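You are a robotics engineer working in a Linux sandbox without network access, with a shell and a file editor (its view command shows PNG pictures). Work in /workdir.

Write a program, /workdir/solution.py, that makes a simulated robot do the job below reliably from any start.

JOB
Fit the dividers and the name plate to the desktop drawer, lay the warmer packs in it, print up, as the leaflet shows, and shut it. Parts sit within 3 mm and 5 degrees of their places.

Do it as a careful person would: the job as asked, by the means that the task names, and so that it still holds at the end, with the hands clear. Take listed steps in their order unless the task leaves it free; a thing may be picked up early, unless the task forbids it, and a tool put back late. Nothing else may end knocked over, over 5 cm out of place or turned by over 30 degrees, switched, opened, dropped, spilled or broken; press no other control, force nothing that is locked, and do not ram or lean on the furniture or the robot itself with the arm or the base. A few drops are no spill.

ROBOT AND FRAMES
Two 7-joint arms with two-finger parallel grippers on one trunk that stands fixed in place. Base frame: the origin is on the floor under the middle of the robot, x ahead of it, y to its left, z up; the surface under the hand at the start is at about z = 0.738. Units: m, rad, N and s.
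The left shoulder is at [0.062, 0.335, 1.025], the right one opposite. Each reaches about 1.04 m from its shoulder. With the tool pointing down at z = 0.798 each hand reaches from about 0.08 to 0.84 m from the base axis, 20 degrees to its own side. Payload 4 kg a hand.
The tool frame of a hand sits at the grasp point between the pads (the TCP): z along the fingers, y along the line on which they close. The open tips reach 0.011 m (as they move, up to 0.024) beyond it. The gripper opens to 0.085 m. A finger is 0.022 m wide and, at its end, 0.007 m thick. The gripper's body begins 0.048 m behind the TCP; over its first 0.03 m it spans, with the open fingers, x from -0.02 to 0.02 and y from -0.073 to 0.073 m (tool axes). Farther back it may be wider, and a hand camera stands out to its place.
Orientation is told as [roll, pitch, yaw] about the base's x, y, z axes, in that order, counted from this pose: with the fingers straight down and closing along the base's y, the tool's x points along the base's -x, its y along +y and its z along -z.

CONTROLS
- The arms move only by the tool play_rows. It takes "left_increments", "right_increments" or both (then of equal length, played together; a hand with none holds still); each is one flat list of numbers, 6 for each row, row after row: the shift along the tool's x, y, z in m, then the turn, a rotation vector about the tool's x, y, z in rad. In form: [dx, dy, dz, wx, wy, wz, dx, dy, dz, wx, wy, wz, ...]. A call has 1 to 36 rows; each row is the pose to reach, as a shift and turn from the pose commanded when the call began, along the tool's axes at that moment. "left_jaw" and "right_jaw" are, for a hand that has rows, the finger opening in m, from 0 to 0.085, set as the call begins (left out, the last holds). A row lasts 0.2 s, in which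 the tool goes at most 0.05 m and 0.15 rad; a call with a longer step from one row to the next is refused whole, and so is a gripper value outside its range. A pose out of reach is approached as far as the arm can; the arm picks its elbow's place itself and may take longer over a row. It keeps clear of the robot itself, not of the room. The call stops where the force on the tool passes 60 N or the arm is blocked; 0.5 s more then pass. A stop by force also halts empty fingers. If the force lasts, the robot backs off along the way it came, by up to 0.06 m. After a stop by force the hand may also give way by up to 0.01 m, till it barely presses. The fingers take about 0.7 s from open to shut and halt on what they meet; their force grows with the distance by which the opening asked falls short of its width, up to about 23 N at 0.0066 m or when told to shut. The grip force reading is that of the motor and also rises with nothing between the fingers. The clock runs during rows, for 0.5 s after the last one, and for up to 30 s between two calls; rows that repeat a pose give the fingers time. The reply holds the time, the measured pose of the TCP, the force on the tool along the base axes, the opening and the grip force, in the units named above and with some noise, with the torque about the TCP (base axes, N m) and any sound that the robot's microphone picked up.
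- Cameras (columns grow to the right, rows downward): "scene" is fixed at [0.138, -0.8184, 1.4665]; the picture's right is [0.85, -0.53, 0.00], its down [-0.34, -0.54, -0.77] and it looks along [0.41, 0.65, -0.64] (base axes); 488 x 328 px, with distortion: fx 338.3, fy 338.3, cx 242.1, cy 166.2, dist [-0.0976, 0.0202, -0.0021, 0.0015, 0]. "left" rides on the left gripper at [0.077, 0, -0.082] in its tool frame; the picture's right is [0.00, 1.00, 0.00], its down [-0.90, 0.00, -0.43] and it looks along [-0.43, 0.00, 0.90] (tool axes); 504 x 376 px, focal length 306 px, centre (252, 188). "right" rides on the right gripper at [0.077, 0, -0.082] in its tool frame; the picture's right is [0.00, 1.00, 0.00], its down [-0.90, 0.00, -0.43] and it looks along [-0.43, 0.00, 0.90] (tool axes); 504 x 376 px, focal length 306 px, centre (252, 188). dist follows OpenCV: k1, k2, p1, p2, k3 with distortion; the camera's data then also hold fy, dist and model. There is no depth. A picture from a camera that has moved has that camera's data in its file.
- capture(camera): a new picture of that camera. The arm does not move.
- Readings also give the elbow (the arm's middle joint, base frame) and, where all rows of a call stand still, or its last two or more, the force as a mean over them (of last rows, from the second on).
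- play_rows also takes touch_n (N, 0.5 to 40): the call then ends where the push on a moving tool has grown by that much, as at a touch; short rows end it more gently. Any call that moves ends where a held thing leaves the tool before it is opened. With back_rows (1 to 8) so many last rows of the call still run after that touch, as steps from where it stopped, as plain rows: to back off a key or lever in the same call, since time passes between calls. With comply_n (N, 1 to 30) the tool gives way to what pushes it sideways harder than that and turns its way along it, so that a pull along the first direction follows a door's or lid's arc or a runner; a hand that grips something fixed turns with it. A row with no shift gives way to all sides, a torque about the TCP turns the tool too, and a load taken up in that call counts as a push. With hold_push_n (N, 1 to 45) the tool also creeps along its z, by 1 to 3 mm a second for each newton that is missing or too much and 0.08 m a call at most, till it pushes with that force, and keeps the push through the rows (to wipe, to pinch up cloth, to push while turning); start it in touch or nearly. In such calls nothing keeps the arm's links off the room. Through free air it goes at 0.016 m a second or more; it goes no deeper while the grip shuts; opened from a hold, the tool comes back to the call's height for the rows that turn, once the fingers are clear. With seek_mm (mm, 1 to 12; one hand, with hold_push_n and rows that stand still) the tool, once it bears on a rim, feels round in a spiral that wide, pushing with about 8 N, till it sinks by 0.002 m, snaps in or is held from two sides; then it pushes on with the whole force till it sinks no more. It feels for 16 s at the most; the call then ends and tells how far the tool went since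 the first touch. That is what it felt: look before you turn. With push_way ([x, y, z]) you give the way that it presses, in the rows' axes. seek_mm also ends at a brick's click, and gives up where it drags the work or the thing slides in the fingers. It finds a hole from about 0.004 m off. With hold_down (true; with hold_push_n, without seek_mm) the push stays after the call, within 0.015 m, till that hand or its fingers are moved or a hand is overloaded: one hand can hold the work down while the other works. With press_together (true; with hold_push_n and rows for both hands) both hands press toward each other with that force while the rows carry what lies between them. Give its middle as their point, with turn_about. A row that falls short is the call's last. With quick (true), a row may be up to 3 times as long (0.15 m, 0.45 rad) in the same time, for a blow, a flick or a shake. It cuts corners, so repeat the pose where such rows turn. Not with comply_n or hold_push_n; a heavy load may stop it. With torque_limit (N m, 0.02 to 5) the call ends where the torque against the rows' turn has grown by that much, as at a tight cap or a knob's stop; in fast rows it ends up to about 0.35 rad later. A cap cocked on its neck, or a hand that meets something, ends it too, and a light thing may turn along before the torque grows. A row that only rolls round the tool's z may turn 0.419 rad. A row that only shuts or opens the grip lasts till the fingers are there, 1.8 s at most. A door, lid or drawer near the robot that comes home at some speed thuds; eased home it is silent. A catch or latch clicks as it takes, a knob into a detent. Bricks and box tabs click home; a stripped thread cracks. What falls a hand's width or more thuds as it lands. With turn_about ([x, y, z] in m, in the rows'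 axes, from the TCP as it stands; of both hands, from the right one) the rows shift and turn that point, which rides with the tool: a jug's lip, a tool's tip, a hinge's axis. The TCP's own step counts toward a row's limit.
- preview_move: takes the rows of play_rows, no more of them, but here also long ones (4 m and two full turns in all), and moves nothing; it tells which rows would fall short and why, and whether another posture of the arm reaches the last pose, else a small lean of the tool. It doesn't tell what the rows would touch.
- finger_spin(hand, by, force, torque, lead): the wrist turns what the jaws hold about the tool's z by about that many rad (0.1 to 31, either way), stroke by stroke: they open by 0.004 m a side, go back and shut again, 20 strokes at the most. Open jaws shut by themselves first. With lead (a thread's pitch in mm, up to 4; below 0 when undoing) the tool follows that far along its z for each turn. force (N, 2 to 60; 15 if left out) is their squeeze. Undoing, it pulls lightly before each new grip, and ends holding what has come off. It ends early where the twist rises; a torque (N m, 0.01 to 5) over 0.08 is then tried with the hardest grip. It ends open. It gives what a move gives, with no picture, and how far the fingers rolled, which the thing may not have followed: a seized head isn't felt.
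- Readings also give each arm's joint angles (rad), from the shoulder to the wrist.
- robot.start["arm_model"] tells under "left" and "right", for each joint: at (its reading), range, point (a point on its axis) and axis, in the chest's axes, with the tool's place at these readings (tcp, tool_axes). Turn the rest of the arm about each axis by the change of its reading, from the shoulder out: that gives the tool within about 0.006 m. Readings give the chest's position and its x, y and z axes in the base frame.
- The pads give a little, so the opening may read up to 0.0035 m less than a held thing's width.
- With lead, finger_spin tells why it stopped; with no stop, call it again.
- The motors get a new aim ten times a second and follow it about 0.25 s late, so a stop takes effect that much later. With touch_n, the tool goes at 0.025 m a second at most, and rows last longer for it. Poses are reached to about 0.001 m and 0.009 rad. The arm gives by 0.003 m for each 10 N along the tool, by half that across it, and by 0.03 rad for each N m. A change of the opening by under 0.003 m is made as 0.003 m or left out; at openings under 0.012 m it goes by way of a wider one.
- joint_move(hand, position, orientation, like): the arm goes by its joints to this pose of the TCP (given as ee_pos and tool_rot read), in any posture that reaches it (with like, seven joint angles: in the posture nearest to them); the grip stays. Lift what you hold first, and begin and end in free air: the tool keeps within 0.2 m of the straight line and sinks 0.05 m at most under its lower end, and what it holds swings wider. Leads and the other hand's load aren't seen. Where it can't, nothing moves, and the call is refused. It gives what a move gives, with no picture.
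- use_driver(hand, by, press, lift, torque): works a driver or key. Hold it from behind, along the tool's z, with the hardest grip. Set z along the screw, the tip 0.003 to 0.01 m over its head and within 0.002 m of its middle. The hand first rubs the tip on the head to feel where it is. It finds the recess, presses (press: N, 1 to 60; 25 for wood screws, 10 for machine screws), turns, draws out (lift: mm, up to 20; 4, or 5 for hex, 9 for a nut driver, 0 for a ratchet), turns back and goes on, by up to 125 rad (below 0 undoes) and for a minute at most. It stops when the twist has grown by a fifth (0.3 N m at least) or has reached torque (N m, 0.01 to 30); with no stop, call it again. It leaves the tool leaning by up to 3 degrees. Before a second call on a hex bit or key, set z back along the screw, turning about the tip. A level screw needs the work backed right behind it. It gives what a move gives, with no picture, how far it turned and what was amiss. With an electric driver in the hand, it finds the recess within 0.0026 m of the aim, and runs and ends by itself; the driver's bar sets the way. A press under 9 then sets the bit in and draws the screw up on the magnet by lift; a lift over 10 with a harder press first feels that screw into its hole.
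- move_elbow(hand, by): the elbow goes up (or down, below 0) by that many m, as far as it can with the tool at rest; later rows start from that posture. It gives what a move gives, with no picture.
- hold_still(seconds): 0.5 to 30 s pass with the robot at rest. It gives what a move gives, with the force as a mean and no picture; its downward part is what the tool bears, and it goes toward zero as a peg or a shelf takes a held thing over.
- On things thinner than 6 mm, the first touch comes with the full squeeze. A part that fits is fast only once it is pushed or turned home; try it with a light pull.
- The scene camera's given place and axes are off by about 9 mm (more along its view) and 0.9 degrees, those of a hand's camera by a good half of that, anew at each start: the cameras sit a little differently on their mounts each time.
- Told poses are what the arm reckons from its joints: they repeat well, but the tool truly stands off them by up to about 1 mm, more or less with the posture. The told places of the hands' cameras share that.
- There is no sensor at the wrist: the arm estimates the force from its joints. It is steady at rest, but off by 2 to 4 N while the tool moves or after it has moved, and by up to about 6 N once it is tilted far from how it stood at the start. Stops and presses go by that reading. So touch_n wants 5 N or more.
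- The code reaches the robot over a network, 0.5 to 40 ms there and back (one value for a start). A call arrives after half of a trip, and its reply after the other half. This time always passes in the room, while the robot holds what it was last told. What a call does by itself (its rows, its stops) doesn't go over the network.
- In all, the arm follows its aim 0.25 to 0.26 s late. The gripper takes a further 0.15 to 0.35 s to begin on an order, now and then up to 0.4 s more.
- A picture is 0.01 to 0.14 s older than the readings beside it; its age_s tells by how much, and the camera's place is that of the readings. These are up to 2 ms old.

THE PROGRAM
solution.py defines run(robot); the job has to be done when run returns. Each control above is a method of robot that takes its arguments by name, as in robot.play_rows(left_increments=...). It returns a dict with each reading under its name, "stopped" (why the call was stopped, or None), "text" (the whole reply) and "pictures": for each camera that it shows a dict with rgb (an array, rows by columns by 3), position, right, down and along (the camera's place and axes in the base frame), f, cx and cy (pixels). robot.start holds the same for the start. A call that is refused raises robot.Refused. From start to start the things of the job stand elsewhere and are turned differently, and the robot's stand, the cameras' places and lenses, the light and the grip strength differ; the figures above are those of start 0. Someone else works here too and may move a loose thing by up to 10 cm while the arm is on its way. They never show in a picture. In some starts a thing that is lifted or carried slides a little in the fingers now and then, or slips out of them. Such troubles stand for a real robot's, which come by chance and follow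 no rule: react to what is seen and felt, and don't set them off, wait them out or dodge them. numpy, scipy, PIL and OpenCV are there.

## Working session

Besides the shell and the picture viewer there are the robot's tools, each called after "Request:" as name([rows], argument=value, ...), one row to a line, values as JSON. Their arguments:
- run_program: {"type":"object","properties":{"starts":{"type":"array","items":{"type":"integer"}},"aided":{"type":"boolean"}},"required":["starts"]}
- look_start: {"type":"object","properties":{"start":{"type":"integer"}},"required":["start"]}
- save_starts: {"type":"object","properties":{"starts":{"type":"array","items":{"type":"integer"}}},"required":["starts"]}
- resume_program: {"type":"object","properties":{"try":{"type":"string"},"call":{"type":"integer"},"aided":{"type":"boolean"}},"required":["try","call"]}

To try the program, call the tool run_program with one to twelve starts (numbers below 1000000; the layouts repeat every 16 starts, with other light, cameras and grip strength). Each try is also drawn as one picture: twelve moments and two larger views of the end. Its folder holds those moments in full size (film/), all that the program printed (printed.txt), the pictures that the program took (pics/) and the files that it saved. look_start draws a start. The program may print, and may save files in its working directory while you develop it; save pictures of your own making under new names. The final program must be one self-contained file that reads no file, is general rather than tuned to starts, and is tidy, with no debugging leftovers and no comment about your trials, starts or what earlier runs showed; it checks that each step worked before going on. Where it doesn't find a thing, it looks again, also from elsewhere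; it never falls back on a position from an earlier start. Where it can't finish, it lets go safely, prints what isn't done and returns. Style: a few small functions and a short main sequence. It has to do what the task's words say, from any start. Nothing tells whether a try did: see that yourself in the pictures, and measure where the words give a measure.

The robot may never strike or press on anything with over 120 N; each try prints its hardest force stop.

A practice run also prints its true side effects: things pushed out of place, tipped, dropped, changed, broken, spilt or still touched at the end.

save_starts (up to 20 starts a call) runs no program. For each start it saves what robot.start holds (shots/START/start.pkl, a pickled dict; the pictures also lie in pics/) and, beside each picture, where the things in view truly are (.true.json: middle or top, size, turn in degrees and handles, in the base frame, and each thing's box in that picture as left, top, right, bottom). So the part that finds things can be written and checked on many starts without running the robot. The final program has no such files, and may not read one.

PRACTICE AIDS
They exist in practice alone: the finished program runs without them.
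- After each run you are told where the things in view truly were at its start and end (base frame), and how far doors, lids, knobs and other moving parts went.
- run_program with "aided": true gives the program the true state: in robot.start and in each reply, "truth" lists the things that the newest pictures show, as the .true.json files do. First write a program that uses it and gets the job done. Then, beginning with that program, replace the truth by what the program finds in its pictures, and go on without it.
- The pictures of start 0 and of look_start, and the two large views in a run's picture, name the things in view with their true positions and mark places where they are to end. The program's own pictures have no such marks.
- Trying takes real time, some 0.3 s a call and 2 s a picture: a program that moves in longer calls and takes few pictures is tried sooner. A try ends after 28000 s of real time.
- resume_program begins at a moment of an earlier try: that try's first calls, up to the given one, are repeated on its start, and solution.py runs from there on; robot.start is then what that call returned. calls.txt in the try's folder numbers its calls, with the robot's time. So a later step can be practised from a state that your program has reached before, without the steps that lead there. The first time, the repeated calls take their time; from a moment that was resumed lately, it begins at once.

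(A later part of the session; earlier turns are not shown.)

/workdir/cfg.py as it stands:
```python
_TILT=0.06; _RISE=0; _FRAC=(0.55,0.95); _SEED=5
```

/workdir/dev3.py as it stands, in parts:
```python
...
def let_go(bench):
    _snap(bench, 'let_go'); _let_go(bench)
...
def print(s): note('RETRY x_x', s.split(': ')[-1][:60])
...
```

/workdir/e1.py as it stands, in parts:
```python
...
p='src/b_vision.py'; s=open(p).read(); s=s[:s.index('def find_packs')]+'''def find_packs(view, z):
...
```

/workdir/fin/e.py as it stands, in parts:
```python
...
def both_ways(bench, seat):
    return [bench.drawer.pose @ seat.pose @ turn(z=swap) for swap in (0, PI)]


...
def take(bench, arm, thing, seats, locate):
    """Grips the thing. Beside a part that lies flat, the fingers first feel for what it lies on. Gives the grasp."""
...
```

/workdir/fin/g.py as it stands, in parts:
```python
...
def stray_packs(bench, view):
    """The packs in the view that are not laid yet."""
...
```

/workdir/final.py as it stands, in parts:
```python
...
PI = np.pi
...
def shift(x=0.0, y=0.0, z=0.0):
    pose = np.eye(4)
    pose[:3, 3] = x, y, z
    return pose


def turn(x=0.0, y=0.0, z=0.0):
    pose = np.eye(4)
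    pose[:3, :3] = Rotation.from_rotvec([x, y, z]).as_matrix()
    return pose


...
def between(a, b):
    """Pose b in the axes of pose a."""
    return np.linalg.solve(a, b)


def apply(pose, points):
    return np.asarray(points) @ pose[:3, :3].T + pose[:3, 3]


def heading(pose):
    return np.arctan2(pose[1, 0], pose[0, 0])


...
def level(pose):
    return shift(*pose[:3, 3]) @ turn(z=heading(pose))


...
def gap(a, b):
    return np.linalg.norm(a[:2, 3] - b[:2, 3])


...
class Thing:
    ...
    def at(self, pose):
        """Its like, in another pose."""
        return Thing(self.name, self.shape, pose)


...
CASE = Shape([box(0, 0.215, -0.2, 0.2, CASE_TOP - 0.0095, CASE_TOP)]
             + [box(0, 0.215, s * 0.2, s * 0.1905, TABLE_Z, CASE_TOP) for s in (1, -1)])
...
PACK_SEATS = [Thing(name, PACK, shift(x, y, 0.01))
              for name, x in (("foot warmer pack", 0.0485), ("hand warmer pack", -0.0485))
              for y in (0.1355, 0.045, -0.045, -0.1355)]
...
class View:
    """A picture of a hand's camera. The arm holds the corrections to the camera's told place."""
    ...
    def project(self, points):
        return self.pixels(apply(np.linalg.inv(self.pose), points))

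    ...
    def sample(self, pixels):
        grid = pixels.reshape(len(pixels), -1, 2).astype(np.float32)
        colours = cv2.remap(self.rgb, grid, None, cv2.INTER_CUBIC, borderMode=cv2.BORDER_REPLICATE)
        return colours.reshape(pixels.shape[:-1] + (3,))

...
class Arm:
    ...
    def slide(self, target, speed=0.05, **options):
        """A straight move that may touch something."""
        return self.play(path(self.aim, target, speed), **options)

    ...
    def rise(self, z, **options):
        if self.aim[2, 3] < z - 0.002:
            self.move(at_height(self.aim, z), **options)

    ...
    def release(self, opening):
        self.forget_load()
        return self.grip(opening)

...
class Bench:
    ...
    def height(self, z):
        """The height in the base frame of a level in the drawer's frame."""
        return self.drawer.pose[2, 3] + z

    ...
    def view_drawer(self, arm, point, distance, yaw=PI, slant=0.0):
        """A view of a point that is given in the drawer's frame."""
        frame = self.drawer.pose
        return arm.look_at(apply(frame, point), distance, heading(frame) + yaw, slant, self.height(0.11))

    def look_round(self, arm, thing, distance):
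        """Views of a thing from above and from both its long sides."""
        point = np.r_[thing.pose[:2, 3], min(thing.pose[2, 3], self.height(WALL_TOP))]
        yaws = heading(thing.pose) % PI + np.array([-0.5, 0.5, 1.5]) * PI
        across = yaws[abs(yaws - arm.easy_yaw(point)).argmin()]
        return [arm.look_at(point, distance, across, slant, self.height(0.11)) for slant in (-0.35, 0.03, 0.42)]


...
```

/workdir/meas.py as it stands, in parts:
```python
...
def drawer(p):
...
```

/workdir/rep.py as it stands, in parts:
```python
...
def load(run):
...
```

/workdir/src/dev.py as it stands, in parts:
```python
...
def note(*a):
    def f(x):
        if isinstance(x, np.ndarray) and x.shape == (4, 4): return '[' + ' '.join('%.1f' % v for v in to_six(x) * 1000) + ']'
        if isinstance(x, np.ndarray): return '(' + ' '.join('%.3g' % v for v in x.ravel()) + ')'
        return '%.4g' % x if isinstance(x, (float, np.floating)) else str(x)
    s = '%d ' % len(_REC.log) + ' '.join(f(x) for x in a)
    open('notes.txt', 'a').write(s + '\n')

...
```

View /workdir/runs/057_start88/film.png

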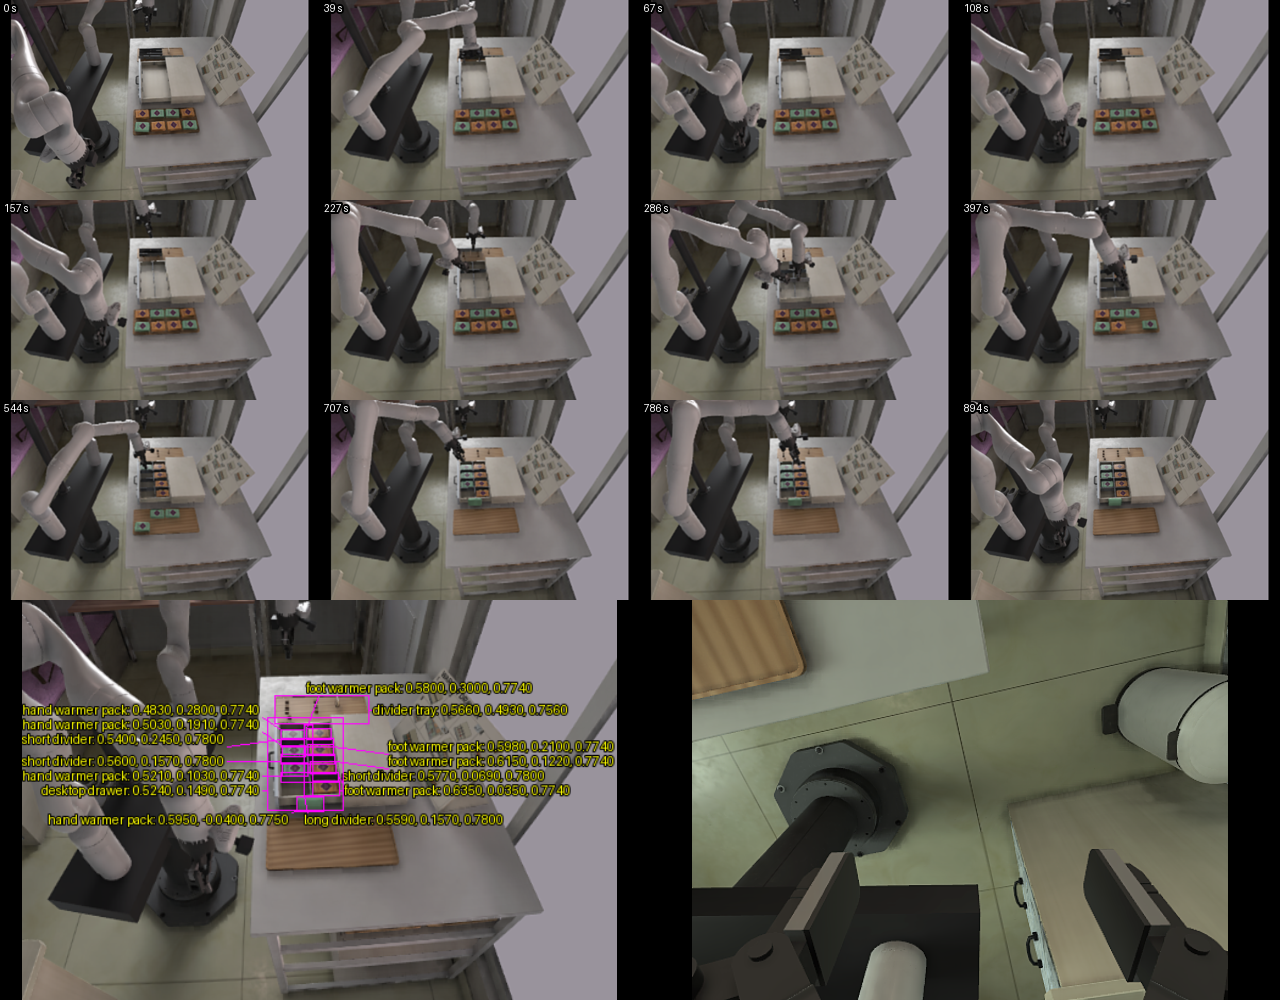

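```bash
cd /workdir && python - <<'E'
from PIL import Image
fs=['473','475','477','481','483','479']
W=Image.new('RGB',(504*3,376*2))
for i,f in enumerate(fs):
    W.paste(Image.open(f'runs/057_start88/pics/{f}_right.png'),((i%3)*504,(i//3)*376))
W.save('my/d1.png')
E
sed -n 400,430p runs/057_start88/calls.txt | tr '\n' ';'; cat ex12.py; cat dev3.py; cat src/dev.py; cat rs.py; cat y.sh b.sh
```

```text
400 671.6 s capture;401 673.4 s play_rows;402 673.4 s capture;403 676.8 s play_rows;404 678.1 s play_rows;405 678.1 s capture;406 680.0 s play_rows;407 680.0 s capture;408 681.8 s play_rows;409 683.7 s play_rows;410 685.9 s play_rows;411 687.4 s play_rows;412 688.9 s play_rows;413 692.2 s play_rows;414 693.1 s play_rows;415 693.1 s capture;416 694.9 s play_rows;417 698.2 s play_rows;418 699.3 s play_rows;419 701.0 s play_rows;420 702.5 s play_rows;421 704.2 s play_rows;422 705.6 s play_rows;423 707.5 s play_rows;424 707.5 s capture;425 711.5 s play_rows;426 711.5 s capture;427 714.0 s play_rows;428 714.0 s capture;429 716.9 s play_rows;430 716.9 s capture;
# dev only: opens the fingers once per step while carrying, to exercise the recovery
_travel = Arm.travel; _dropped = set(); _SEED = 0; _ONLY = range(99); _LAST = 99; _RISE = 0.4; _TILT = 0; _FRAC = (0.2, 0.95)
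def _travel2(arm, target, clear, **o):
    import sys
    if not (arm.load and sys._getframe(1).f_code.co_name in ('seat_part', 'carry_pack')) or _STEP[0] in _dropped or _STEP[0] not in _ONLY:
        return _travel(arm, target, clear, **o)
    _dropped.add(_STEP[0]); rng = np.random.default_rng(int(abs(target[0, 3]) * 1e3) + round(1000 * _SEED) + 77 * _STEP[0])
    tilt = rng.normal(0, _TILT), rng.normal(0, 0.6 * _TILT)
    if rng.random() < _RISE:
        z = arm.aim[2, 3] + rng.uniform(0.2, 1) * (clear - arm.aim[2, 3]); arm.slide(at_height(arm.aim, z) @ turn(*np.multiply(tilt, 0.6))); note('DROP rise', z - arm.load.pick[2, 3])
        arm.release(arm.read("opening") + 0.006)
    else:
        arm.rise(clear); rows = path(arm.aim, at_height(target, clear), o['speed']); k = max(3, int(rng.uniform(*_FRAC) * len(rows)))
        rows = [r @ turn(*np.multiply(tilt, min(1, (i + 1) / 10))) for i, r in enumerate(rows)]
        arm.play(rows[:k - 2]); note('DROP travel', k / len(rows))
        with contextlib.suppress(Trouble): arm.play(rows[k - 2:k + 2], arm.read("opening") + 0.008)
        arm.forget_load()
    raise Trouble("dev drop")
Arm.travel = _travel2

_FITS = []
_look = Arm.look
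def _look2(self):
    v = _look(self); v.call = len(_REC.log) - 1
    return v
Arm.look = _look2
def _sh(t):
    n = [k for k, v in globals().items() if v is t.shape and k.isupper()]
    return (t.name, n[0] if n else None, None if t.pose is None else t.pose.copy())
_depth = [0]
def _wrapfit(name):
    f = globals()[name]
    def g(thing, views, *a, **k):
        before = _sh(thing); _depth[0] += 1; t0 = _tm.process_time()
        try: share = f(thing, views, *a, **k)
        finally: _depth[0] -= 1
        if not _depth[0]:
            n = 2 if name == 'search' else 1
            _FITS.append(dict(at=len(_REC.log), kind=name, before=before, after=thing.pose.copy(), share=share, args=a[:n],
                              others=[_sh(t) for t in (a[n] if len(a) > n else k.get('others', ()))], secs=_tm.process_time() - t0,
                              views=[(v.call, v.arm.base @ v.told, v.arm.mount.copy()) for v in views], by=_sys._getframe(1).f_code.co_name))
        return share
    globals()[name] = g
_wrapfit('fit'); _wrapfit('search')
_run3 = run
def run(robot):
    try: _run3(robot)
    finally: _pk.dump(_FITS, open('fits.pkl', 'wb'))

_SEATS = DIVIDER_SEATS + PACK_SEATS + [PLATE_SEAT]
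def _enc(x):
    if isinstance(x, Thing):
        return ('seat', _SEATS.index(x)) if x in _SEATS else ('thing', x.name, _sh(x)[1], _enc(x.pose))
    if isinstance(x, View): return ('view', getattr(x, 'run', None), x.call)
    if isinstance(x, Grasp): return ('grasp', _enc(list(x)))
    if isinstance(x, np.ndarray): return ('np', x.tolist())
    if isinstance(x, list): return [_enc(v) for v in x]
    if isinstance(x, (Arm, Bench)): return {k: _enc(v) for k, v in vars(x).items() if k not in ('robot', 'readings')}
    return x.item() if isinstance(x, np.generic) else x
def _dec(x, old=None):
    if isinstance(x, list): return [_dec(v) for v in x]
    if isinstance(x, dict):
        for k, v in x.items(): setattr(old, k, _dec(v, getattr(old, k, None)))
        return old
    if isinstance(x, tuple) and x[0] == 'grasp': return Grasp(*_dec(x[1]))
    if isinstance(x, tuple) and x[0] == 'view':
        import base64, zlib
        v = View(_pk.loads(zlib.decompress(base64.b64decode(x[3]))), _BENCH[0].left, {}); v.run, v.call = x[1:3]; return v
    if isinstance(x, tuple): return _SEATS[x[1]] if x[0] == 'seat' else np.array(x[1]) if x[0] == 'np' else Thing(x[1], globals()[x[2]], _dec(x[3]))
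    return x
_BENCH = []; _STEP = [0]; _RESUME = None; _nest = [0]
def _snap(bench, kind):
    rd = {k: v for k, v in bench.left.readings.items() if k not in ('pictures', 'truth', 'text')}
    open('snaps.txt', 'a').write(repr((len(_REC.log) - 1, kind, _STEP[0], _enc(bench), {k: np.asarray(v).tolist() for k, v in rd.items()})) + '\n')
_persist, _let_go = persist, let_go
def let_go(bench):
    _snap(bench, 'let_go'); _let_go(bench)
def persist(bench, task, step, *d):
    _STEP[0] += 1
    if _RESUME and not _RESUME[2] <= _STEP[0] < _RESUME[2] + _RESUME[5] or _STEP[0] in globals().get('_SKIP', ()): return True
    if _RESUME and _STEP[0] == _RESUME[2]:
        _BENCH[:] = [bench]; _dec(_RESUME[3], bench)
        for a in (bench.left, bench.right): a.load = a.load and a.load._replace(thing=bench.loose)
        for a in (bench.left, bench.right): note('calibrated', a.side, 1, a.mount, bench.drawer.pose)
        if _RESUME[1] == 'let_go': let_go(bench)
    _BENCH[:] = [bench]
    def w(bench, *d):
        _snap(bench, 'step'); return step(bench, *d)
    return _persist(bench, task, w, *d)
def _after(name, what):
    f = globals()[name]
    def g(*a):
        r = f(*a); note(*what(r, *a)); return r
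    globals()[name] = g
_after('calibrate_on_drawer', lambda r, b, arm, v: ('calibrated', arm.side, 1, arm.mount, b.drawer.pose))
_after('study_pack', lambda r, b, arm, p: ('studied', between(b.drawer.pose, p.pose)[:3, 3] * 1e3, 'tilt %.0f' % np.degrees(np.arccos(min(1, p.pose[2, 2])))))
_after('study_part', lambda r, b, p: ('FALLEN', p.name, between(b.drawer.pose, p.pose)))
_after('drag_clear', lambda r, b, arm, p, s: ('drag', p.name[:4], between(b.drawer.pose, p.pose)[:3, 3] * 1e3))
_after('take', lambda r, b, arm, *a: ('took', r.width, arm.read('opening'), r.opening, 'lean %.0f' % np.degrees(np.arccos(min(1, -r.pick[2, 2])))))
_after('miss_in_cell', lambda r, *a: ('miss', r))
def print(s): note('RETRY x_x', s.split(': ')[-1][:60])
_run4 = run
def run(robot):
    if _RESUME:
        for k, v in _RESUME[4].items(): robot.start.setdefault(k, v)
    _run4(robot)

# ---- development wrapper
import pickle as _pk, time as _tm, traceback as _tb, sys as _sys
class _Rec:
    def __init__(s, robot):
        s._r = robot; s.start = robot.start; s.Refused = robot.Refused; s.log = [('start', {}, dict(robot.start), '')]
    def __getattr__(s, n):
        f = getattr(s._r, n)
        def call(**kw):
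            r = f(**kw)
            s.log.append((n, kw, dict(r), '>'.join(x.name for x in _tb.extract_stack()[:-1] if x.filename == _sys._getframe().f_code.co_filename)))
            return r
        return call
_run = run
def run(robot):
    global _REC
    _REC = _Rec(robot)
    try: _run(_REC)
    finally: _pk.dump(_REC.log, open('log.pkl', 'wb'))
def note(*a):
    def f(x):
        if isinstance(x, np.ndarray) and x.shape == (4, 4): return '[' + ' '.join('%.1f' % v for v in to_six(x) * 1000) + ']'
        if isinstance(x, np.ndarray): return '(' + ' '.join('%.3g' % v for v in x.ravel()) + ')'
        return '%.4g' % x if isinstance(x, (float, np.floating)) else str(x)
    s = '%d ' % len(_REC.log) + ' '.join(f(x) for x in a)
    open('notes.txt', 'a').write(s + '\n')

_run2 = run
def run(robot):
    try: _run2(robot)
    except Exception as e: note('CRASH', repr(e), '>'.join(x.name for x in _tb.extract_tb(e.__traceback__)), _tb.extract_tb(e.__traceback__)[-1].lineno)
import sys,subprocess,os
# rs.py RUN CALL [nsteps] [experiment]
S=[eval(l) for l in open(f'runs/{sys.argv[1]}/snaps.txt')]
if len(sys.argv)<3: print([s[:3] for s in S]); sys.exit()
s=[s for s in S if s[0]==int(sys.argv[2])][0]
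import pickle,zlib,base64
if s[3].get('surveyed'):
    r=s[3]['surveyed'][0][1] or sys.argv[1]; log=pickle.load(open(f'runs/{r}/log.pkl','rb'))
    s[3]['surveyed']=[('view',r,v[2],base64.b64encode(zlib.compress(pickle.dumps(log[v[2]][2]['pictures']['left']))).decode()) for v in s[3]['surveyed']]
os.system('cat fin/[a-z].py %s src/dev.py dev3.py > solution.py'%' '.join(sys.argv[4:]))
open('solution.py','a').write('\n_RESUME = %r\n'%(s+(int(sys.argv[3]) if len(sys.argv)>3 else 1,),))
if int(sys.argv[1][:3])<43 and s[2]==16: open('solution.py','a').write('_RESUME = _RESUME[:2] + (15,) + _RESUME[3:]\n')
echo "$1" > cfg.py; cat fin/[a-z].py > final.py; cat final.py ex12.py cfg.py src/dev.py dev3.py > solution.py; python -c "import solution"
cat fin/[a-z].py > final.py; cat final.py src/dev.py dev3.py > solution.py; python -c "import solution"
```

View /workdir/my/d1.png

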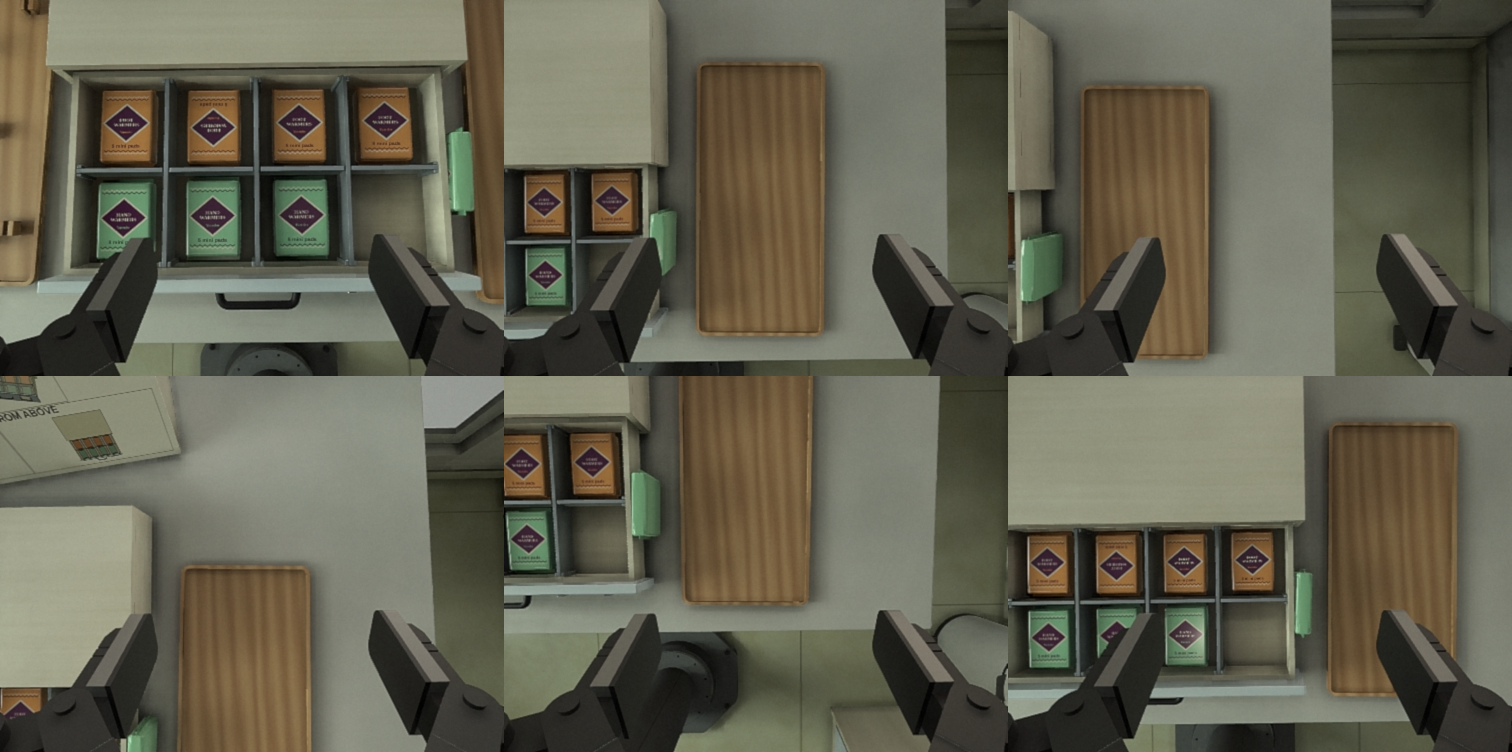

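```bash
cd /workdir && cat fin/[a-z].py > final.py && cat lg.py; cat > t90.py <<'E'
import pickle,sys,numpy as np,cv2,glob
from final import *
from PIL import Image
class A: base=np.eye(4); mount=np.eye(4)
def mk(log,v):
    a=A(); a.mount=v[2]; p=list(log[v[0]][2]['pictures'].values())[0]
    w=View(p,a,{}); w.told=v[1]; return w
def chroma(rgb): return np.log(rgb+8)@np.array([[1,-1,0],[0.5,0.5,-1]]).T
if __name__=='__main__':
  tiles=[]
  for r in sorted(glob.glob('runs/040_*')):
    log=pickle.load(open(r+'/log.pkl','rb')); fits=pickle.load(open(r+'/fits.pkl','rb'))
    fs=[f for f in fits if f['by']=='find_packs']; f0=fs[0]; v=mk(log,f0['views'][0])
    cols={'f':[],'h':[]}
    for f in fs:
        if f['views'][0][0]!=f0['views'][0][0] or f['share']<0.6: continue
        g=np.array([(x,y,0.01) for x in (-0.016,-0.012,0.016,0.02) for y in (-0.02,-0.016,0.016,0.02)])
        c=np.median(v.sample(v.project(apply(f['after'],g))[None]),(0,1)); cols['f' if c[0]>c[1] else 'h'].append(c)
    print(r,[np.round(chroma(c),2).tolist() for c in cols['f']],[np.round(chroma(c),2).tolist() for c in cols['h'][:2]])
    ch=chroma(v.rgb); c=np.median(chroma(np.array(cols['f'])),0); c2=np.median(chroma(np.array(cols['h'])),0)
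    like=np.exp(-((ch-c)**2/np.array([0.08,0.2])**2).sum(2)/2); l2=np.exp(-((ch-c2)**2/np.array([0.1,0.2])**2).sum(2)/2)
    t=np.hstack([np.clip(v.rgb,0,255)[:,90:420],np.dstack([like,l2,0*l2])[:,90:420]*255]).astype(np.uint8)
    tiles.append(cv2.resize(t,None,fx=0.75,fy=0.75,interpolation=cv2.INTER_AREA))
  Image.fromarray(np.vstack([np.hstack(tiles[i:i+3]) for i in range(0,12,3)])).save('my/d1.png')
E
OMP_NUM_THREADS=1 python t90.py
```

```text
import pickle,sys,cv2,numpy as np
# lg.py RUN a b : compact call list;  lg.py RUN p c1,c2 : pictures
log=pickle.load(open(f'runs/{sys.argv[1]}/log.pkl','rb'))
if sys.argv[2]=='p':
    ims=[]; C=[i for i,l in enumerate(log) if l[0]=='capture']
    for k in sys.argv[3].split(','):
        k=min(C,key=lambda c:abs(c-int(k))); im=np.array(list(log[k][2]['pictures'].values())[0]['rgb'],np.uint8)[:,:,::-1].copy()
        ims.append(cv2.putText(im,str(k),(5,20),0,.6,(0,255,255)))
    while len(ims)%3 and len(ims)>3: ims.append(ims[0]*0)
    cv2.imwrite('my/d1.png',np.vstack([np.hstack(ims[i:i+3]) for i in range(0,len(ims),3)]))
else:
    last=None
    for i in range(int(sys.argv[2]),int(sys.argv[3])):
        n,kw,r,st=log[i]; s=[x for x in st.split('>') if x not in('run','persist','call','play','move','travel','_travel2','rise','look_at','look','view_drawer')]
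        T=[(t['centre'],t['yaw'],t['tilt']) for t in r.get('truth') or [] if t.get('tilt',0)>2] if n=='capture' else ''
        m='>'.join(s[1:4])+(' STOP %s'%r['stopped'][:20] if r.get('stopped') else '')
        if m!=last or T and T!=globals().get('lt'): print(i,m,T if T!=globals().get('lt') else '')
        last=m; lt=T or globals().get('lt')
runs/040_start67 [[0.35, 0.51], [0.35, 0.51], [0.36, 0.53], [0.33, 0.47]] [[-0.3, 0.09], [-0.29, 0.09]]
runs/040_start68 [[0.56, 0.77], [0.56, 0.78], [0.57, 0.79], [0.55, 0.7]] [[-0.37, 0.1], [-0.36, 0.12]]
runs/040_start69 [[0.43, 0.65], [0.44, 0.66], [0.44, 0.66]] [[-0.19, 0.15], [-0.19, 0.16]]
runs/040_start70 [[0.37, 1.05], [0.34, 0.98], [0.35, 1.0], [0.35, 0.99]] [[-0.43, -0.09], [-0.41, -0.08]]
runs/040_start71 [[0.34, 0.71], [0.32, 0.68], [0.31, 0.7]] [[-0.32, 0.1], [-0.3, 0.11]]
runs/040_start72 [[0.42, 0.76], [0.45, 0.87], [0.45, 0.87], [0.42, 0.73]] [[-0.27, 0.13], [-0.31, 0.13]]
runs/040_start73 [[0.5, 0.65], [0.5, 0.62], [0.48, 0.57]] [[-0.2, 0.19], [-0.2, 0.19]]
runs/040_start74 [[0.39, 0.73], [0.39, 0.73], [0.38, 0.73], [0.38, 0.73]] [[-0.3, 0.01], [-0.31, 0.01]]
runs/040_start75 [[0.43, 0.92], [0.42, 0.93], [0.42, 0.91], [0.42, 0.91]] [[-0.17, 0.1], [-0.24, 0.13]]
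runs/040_start76 [[0.36, 0.74], [0.36, 0.74], [0.37, 0.75], [0.32, 0.64]] [[-0.28, 0.13], [-0.28, 0.13]]
runs/040_start77 [[0.44, 0.85], [0.43, 0.85], [0.44, 0.86], [0.41, 0.7]] [[-0.4, 0.11], [-0.39, 0.11]]
runs/040_start78 [[0.44, 0.9], [0.46, 0.93], [0.45, 0.96], [0.4, 0.7]] [[-0.3, -0.03], [-0.3, -0.01]]
```

View /workdir/my/d1.png

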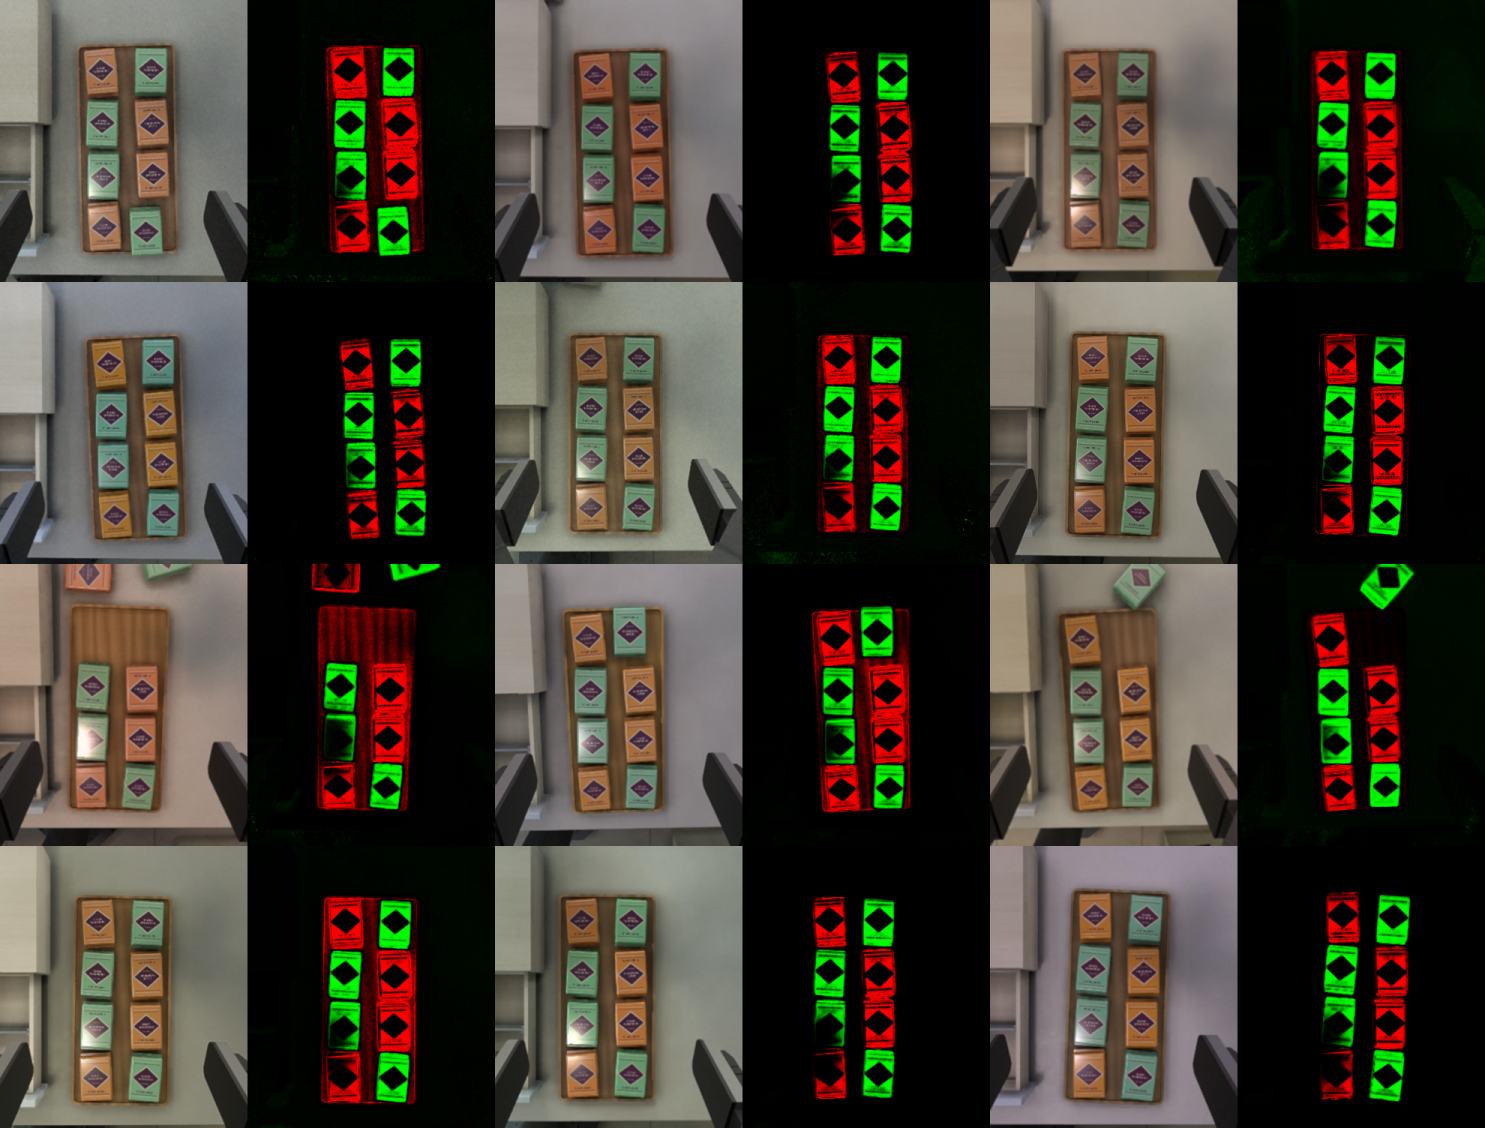

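```bash
cd /workdir && cat > ex13.py <<'E'

# dev only: tumbles packs and photographs them
_SEED = 0
_SPOTS = [(-0.05, -0.2), (0.05, 0.12), (0.055, -0.2), (-0.045, 0.0), (0.2, -0.23), (0.0, -0.12), (0.14, -0.33), (0.0, -0.33)]
_N = [0]
def lay_pack(bench, name):
    arm = bench.right; i = _N[0] % 8
    rng = np.random.default_rng(100 * _SEED + i)
    seats = both_ways(bench, PACK_SEATS[3])
    view = bench.view_drawer(arm, (0.07, -0.33, 0), 0.42)
    seen = stray_packs(bench, view)
    pack = max(seen, key=lambda p: p.pose[0, 3]); bench.packs = [p for p in seen if p is not pack]
    grasp = take(bench, arm, pack, seats, locate_pack); _N[0] += 1
    arm.slide(shift(z=0.025) @ arm.aim)
    x, y = _SPOTS[i]
    roll = rng.choice([-1, 1]) * rng.uniform(0.3, 0.8)
    pose = bench.drawer.pose @ shift(x, y + rng.normal(0, 0.004), 0.115) @ turn(z=rng.normal(0, 0.15)) @ turn(x=roll) @ turn(z=heading(between(bench.drawer.pose, grasp.seat)))
    arm.rise(bench.height(0.12)); arm.slide(pose @ grasp.hold, 0.15)
    arm.release(0.07); arm.slide(shift(z=0.04) @ arm.aim)
    a = len(_REC.log); pack.pose = level(pack.pose)
    vs = bench.look_round(arm, pack, 0.32) + bench.look_round(arm, pack.at(pack.pose @ turn(z=PI / 2)), 0.32)
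    note('CASE', pack.name[:4], [v.call for v in vs], pack.pose)
E
echo "_SEED=1" > cfg.py; python rs.py 040_start67 180 8 ex13.py cfg.py; python - <<'E'
import pickle
log=pickle.load(open('/workdir/runs/055_start74/log.pkl','rb'))
print([t for t in log[-3][2]['truth'] if 'pack' in t['name']][:3])
E
```

```text
[{'name': 'foot warmer pack', 'centre': [0.569, 0.037, 0.769], 'size': [0.056, 0.086, 0.02], 'yaw': -97.0, 'tilt': 0, 'foot_top_z': [0.759, 0.779]}, {'name': 'foot warmer pack', 'centre': [0.536, -0.231, 0.758], 'size': [0.056, 0.086, 0.02], 'yaw': 84.0, 'tilt': 163, 'foot_top_z': [0.741, 0.776]}, {'name': 'foot warmer pack', 'centre': [0.558, -0.053, 0.769], 'size': [0.056, 0.086, 0.02], 'yaw': 82.0, 'tilt': 0, 'foot_top_z': [0.759, 0.779]}]
```

Request:
resume_program(try="040_start67", call=180, aided=true)

```text
start 67: the program ran to its end; ended at 680 s after 249 calls; force stops 0; side effects: none; picture: runs/058_start67/film.png
truly, at the start (base frame, m): long divider middle [0.566, 0.344, 0.766], turned -5.0 degrees; short divider middle [0.49, 0.387, 0.766], turned -5.0 degrees; short divider middle [0.493, 0.421, 0.766], turned -5.0 degrees; short divider middle [0.497, 0.456, 0.766], turned -5.0 degrees; name plate middle [0.645, 0.427, 0.768], turned -95.0 degrees; foot warmer pack middle [0.447, -0.261, 0.76], turned -82.0 degrees; foot warmer pack middle [0.546, -0.341, 0.76], turned -83.0 degrees; foot warmer pack middle [0.638, -0.333, 0.76], turned 98.0 degrees; foot warmer pack middle [0.722, -0.238, 0.76], turned -81.0 degrees; hand warmer pack middle [0.443, -0.336, 0.76], turned -83.0 degrees; hand warmer pack middle [0.539, -0.253, 0.76], turned 93.0 degrees; hand warmer pack middle [0.63, -0.246, 0.76], turned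 -88.0 degrees; hand warmer pack middle [0.73, -0.326, 0.76], turned -87.0 degrees; warmer tray middle [0.588, -0.293, 0.749], turned -85.0 degrees; desktop drawer middle [0.498, 0.042, 0.772], slid to 0.1802 (shut 0.0, open 0.2); desktop drawer unit middle [0.719, 0.056, 0.78], turned -86.0 degrees
truly, at the end (base frame, m): long divider middle [0.514, 0.044, 0.777], turned -86.0 degrees; short divider middle [0.509, 0.134, 0.777], turned 3.0 degrees; short divider middle [0.514, 0.044, 0.777], turned 4.0 degrees; short divider middle [0.52, -0.046, 0.777], turned 3.0 degrees; name plate middle [0.645, 0.427, 0.768], turned -95.0 degrees; foot warmer pack middle [0.447, -0.261, 0.76], turned -82.0 degrees; foot warmer pack middle [0.702, -0.275, 0.76], turned 100.0 degrees; foot warmer pack middle [0.562, -0.187, 0.761], turned -36.0 degrees; foot warmer pack middle [0.584, 0.053, 0.816], turned -90.0 degrees; hand warmer pack middle [0.444, -0.336, 0.76], turned -83.0 degrees; hand warmer pack middle [0.537, -0.263, 0.76], turned 87.0 degrees; hand warmer pack middle [0.465, 0.075, 0.771], turned -89.0 degrees; hand warmer pack middle [0.473, -0.108, 0.771], turned -87.0 degrees; divider tray middle [0.572, 0.404, 0.753], turned -95.0 degrees; warmer tray middle [0.589, -0.294, 0.749], turned -85.0 degrees
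truly, parts that move: desktop drawer slides from 0 (shut) to 200 (open) mm: 180.2 at the start, 180.2 to 200 on the way, 200 at the end
```

```bash
cd /workdir && R=$(ls runs | tail -1); grep -v took runs/$R/notes.txt | cut -c1-120; python lg.py $R p $(grep CASE runs/$R/notes.txt | sed 's/.*CASE.....\s*\[\([0-9]*\), \([0-9]*\).*/\2/' | paste -sd,)
```

```text
1 calibrated left 1 [0.1 6.6 4.1 -5.3 11.2 3.8] [514.2 43.1 760.8 0.0 0.0 61.3]
1 calibrated right 1 [3.2 -2.6 5.0 -8.1 -8.4 -1.4] [514.2 43.1 760.8 0.0 0.0 61.3]
28 CASE hand [17, 19, 21, 23, 25, 27] [476.6 -156.7 876.1 0.0 0.0 143.6]
55 CASE foot [44, 46, 48, 50, 52, 54] [602.5 54.1 873.0 0.0 0.0 171.6]
82 CASE foot [71, 73, 75, 77, 79, 81] [581.2 -149.5 875.8 0.0 0.0 3045.0]
109 CASE hand [98, 100, 102, 104, 106, 108] [469.8 43.4 876.5 0.0 0.0 -121.6]
136 CASE foot [125, 127, 129, 131, 133, 135] [728.1 -176.7 875.6 0.0 0.0 54.6]
145 RETRY x_x the fingers meet something beside the hand warmer pack.
159 RETRY x_x the fingers meet something beside the hand warmer pack.
173 RETRY x_x the fingers meet something beside the hand warmer pack.
188 RETRY x_x the fingers meet something beside the hand warmer pack.
202 RETRY x_x the fingers meet something beside the hand warmer pack.
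217 RETRY x_x the fingers meet something beside the hand warmer pack.
231 RETRY x_x the fingers meet something beside the hand warmer pack.
245 RETRY x_x the fingers meet something beside the hand warmer pack.
250 RETRY x_x lay a hand warmer pack, lay a hand warmer pack, lay a hand w
```

View /workdir/my/d1.png

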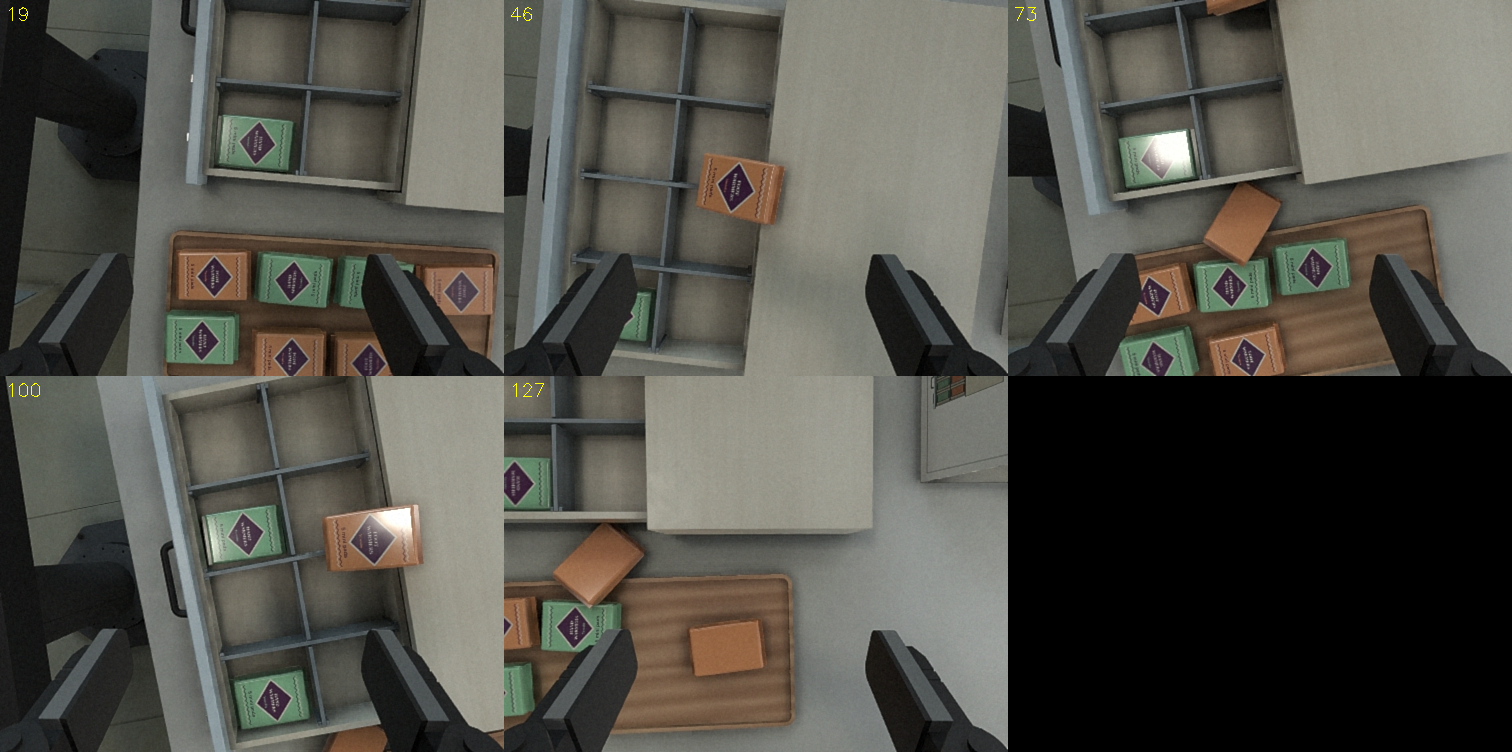

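```bash
cd /workdir && cat > ex13.py <<'E'

# dev only: tumbles packs and photographs them
_SEED = 0
_SPOTS = [(0.045, -0.045), (-0.045, 0.045), (-0.045, -0.135), (0.2, -0.235), (0.16, -0.37), (0.05, -0.215), (0.0, -0.36), (-0.06, -0.215)]
_N = [0]
def lay_pack(bench, name):
    arm = bench.right; i = _N[0] % 8; _N[0] += 1
    rng = np.random.default_rng(100 * _SEED + i)
    seats = both_ways(bench, PACK_SEATS[3])
    view = bench.view_drawer(arm, (0.07, -0.33, 0), 0.42)
    seen = stray_packs(bench, view)
    if not i: globals()['_HOME'] = sorted((p.pose for p in seen), key=lambda p: -p[0, 3] - 1.5 * p[1, 3])
    pack = min(seen, key=lambda p: gap(p.pose, _HOME[min(i, len(_HOME) - 1)])); bench.packs = [p for p in seen if p is not pack]
    try: grasp = take(bench, arm, pack, seats, locate_pack)
    except Trouble: return let_go(bench)
    arm.slide(shift(z=0.025) @ arm.aim)
    x, y = _SPOTS[i]
    roll = (1 if i < 3 else rng.choice([-1, 1])) * rng.uniform(1.1, 1.45)
    pose = bench.drawer.pose @ shift(x, y + rng.normal(0, 0.01), 0.125 if y > -0.3 else 0.1) @ turn(z=rng.normal(0, 0.15)) @ turn(x=roll) @ turn(z=heading(between(bench.drawer.pose, grasp.seat)))
    arm.rise(bench.height(0.15)); arm.slide(shift(z=0.03) @ pose @ grasp.hold, 0.15); arm.slide(shift(z=-0.015) @ pose @ grasp.hold, 0.025, touch_n=8)
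    arm.release(0.07); arm.slide(arm.aim @ shift(z=-0.05)); arm.slide(shift(z=0.04) @ arm.aim)
    pack.pose = level(pack.pose)
    v = bench.view_drawer(arm, (x, y, 0), 0.42)
    vs = [v] + bench.look_round(arm, pack, 0.3) + bench.look_round(arm, pack.at(pack.pose @ turn(z=PI / 2)), 0.3)
    note('CASE', pack.name[:4], [v.call for v in vs], pack.pose)
E
echo "_SEED=2" > cfg.py; python rs.py 040_start74 163 8 ex13.py cfg.py
```

```text
(no output)
```

Request:
resume_program(try="040_start74", call=163, aided=true)

```text
start 74: the program ran to its end; ended at 679 s after 248 calls; force stops 0; side effects: none; picture: runs/059_start74/film.png
truly, at the start (base frame, m): long divider middle [0.601, 0.25, 0.764], turned -9.0 degrees; short divider middle [0.528, 0.297, 0.764], turned -9.0 degrees; short divider middle [0.533, 0.332, 0.764], turned -9.0 degrees; short divider middle [0.539, 0.366, 0.764], turned -9.0 degrees; name plate middle [0.684, 0.328, 0.766], turned -99.0 degrees; foot warmer pack middle [0.392, -0.274, 0.758], turned -93.0 degrees; foot warmer pack middle [0.474, -0.372, 0.758], turned -94.0 degrees; foot warmer pack middle [0.565, -0.382, 0.758], turned 87.0 degrees; foot warmer pack middle [0.666, -0.304, 0.758], turned -92.0 degrees; hand warmer pack middle [0.382, -0.362, 0.758], turned -100.0 degrees; hand warmer pack middle [0.483, -0.284, 0.758], turned 82.0 degrees; hand warmer pack middle [0.575, -0.294, 0.758], turned -99.0 degrees; hand warmer pack middle [0.669, -0.377, 0.758], turned 84.0 degrees; warmer tray middle [0.524, -0.333, 0.747], turned -96.0 degrees; desktop drawer middle [0.48, 0.002, 0.769], slid to 0.2 (shut 0.0, open 0.2); desktop drawer unit middle [0.719, -0.028, 0.778], turned -97.0 degrees
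truly, at the end (base frame, m): long divider middle [0.515, -0.002, 0.775], turned -97.0 degrees; short divider middle [0.527, 0.088, 0.775], turned -7.0 degrees; short divider middle [0.515, -0.002, 0.775], turned -7.0 degrees; short divider middle [0.504, -0.091, 0.775], turned -7.0 degrees; name plate middle [0.684, 0.328, 0.766], turned -99.0 degrees; foot warmer pack middle [0.548, -0.131, 0.769], turned 88.0 degrees; foot warmer pack middle [0.474, -0.316, 0.758], turned -92.0 degrees; foot warmer pack middle [0.627, -0.339, 0.758], turned 81.0 degrees; foot warmer pack middle [0.558, -0.036, 0.787], turned -6.0 degrees; hand warmer pack middle [0.44, -0.222, 0.759], turned -96.0 degrees; hand warmer pack middle [0.681, -0.274, 0.761], turned 84.0 degrees; hand warmer pack middle [0.47, 0.038, 0.769], turned 77.0 degrees; hand warmer pack middle [0.449, -0.13, 0.769], turned -94.0 degrees; warmer tray middle [0.524, -0.333, 0.747], turned -96.0 degrees; desktop drawer middle [0.48, 0.002, 0.769], slid to 0.1999 (shut 0.0, open 0.2); divider tray middle [0.611, 0.309, 0.751], turned -99.0 degrees
truly, parts that move: desktop drawer slides from 0 (shut) to 200 (open) mm: 200 at the start, 199.9 to 200 on the way, 199.9 at the end
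```

```bash
cd /workdir && cat > q.sh <<'E'
R=$(ls runs | tail -1); grep -v 'took\|calib' runs/$R/notes.txt | cut -c1-70; python lg.py $R p $(grep CASE runs/$R/notes.txt | sed 's/.*CASE.....\s*\[\([0-9]*\), \([0-9]*\), \([0-9]*\).*/\3/' | paste -sd,)
E
sh q.sh
```

```text
32 CASE foot [19, 21, 23, 25, 27, 29, 31] [553.9 -56.5 867.4 0.0 0.0 -
63 CASE hand [50, 52, 54, 56, 58, 60, 62] [476.6 42.9 866.9 0.0 0.0 -4
94 CASE hand [81, 83, 85, 87, 89, 91, 93] [453.5 -137.4 868.5 0.0 0.0 
125 CASE hand [112, 114, 116, 118, 120, 122, 124] [686.3 -250.3 868.1 
156 CASE foot [143, 145, 147, 149, 151, 153, 155] [630.9 -367.0 842.5 
187 CASE foot [174, 176, 178, 180, 182, 184, 186] [540.5 -203.4 868.3 
218 CASE foot [205, 207, 209, 211, 213, 215, 217] [472.4 -345.9 842.8 
249 CASE hand [236, 238, 240, 242, 244, 246, 248] [429.2 -206.8 867.8 
```

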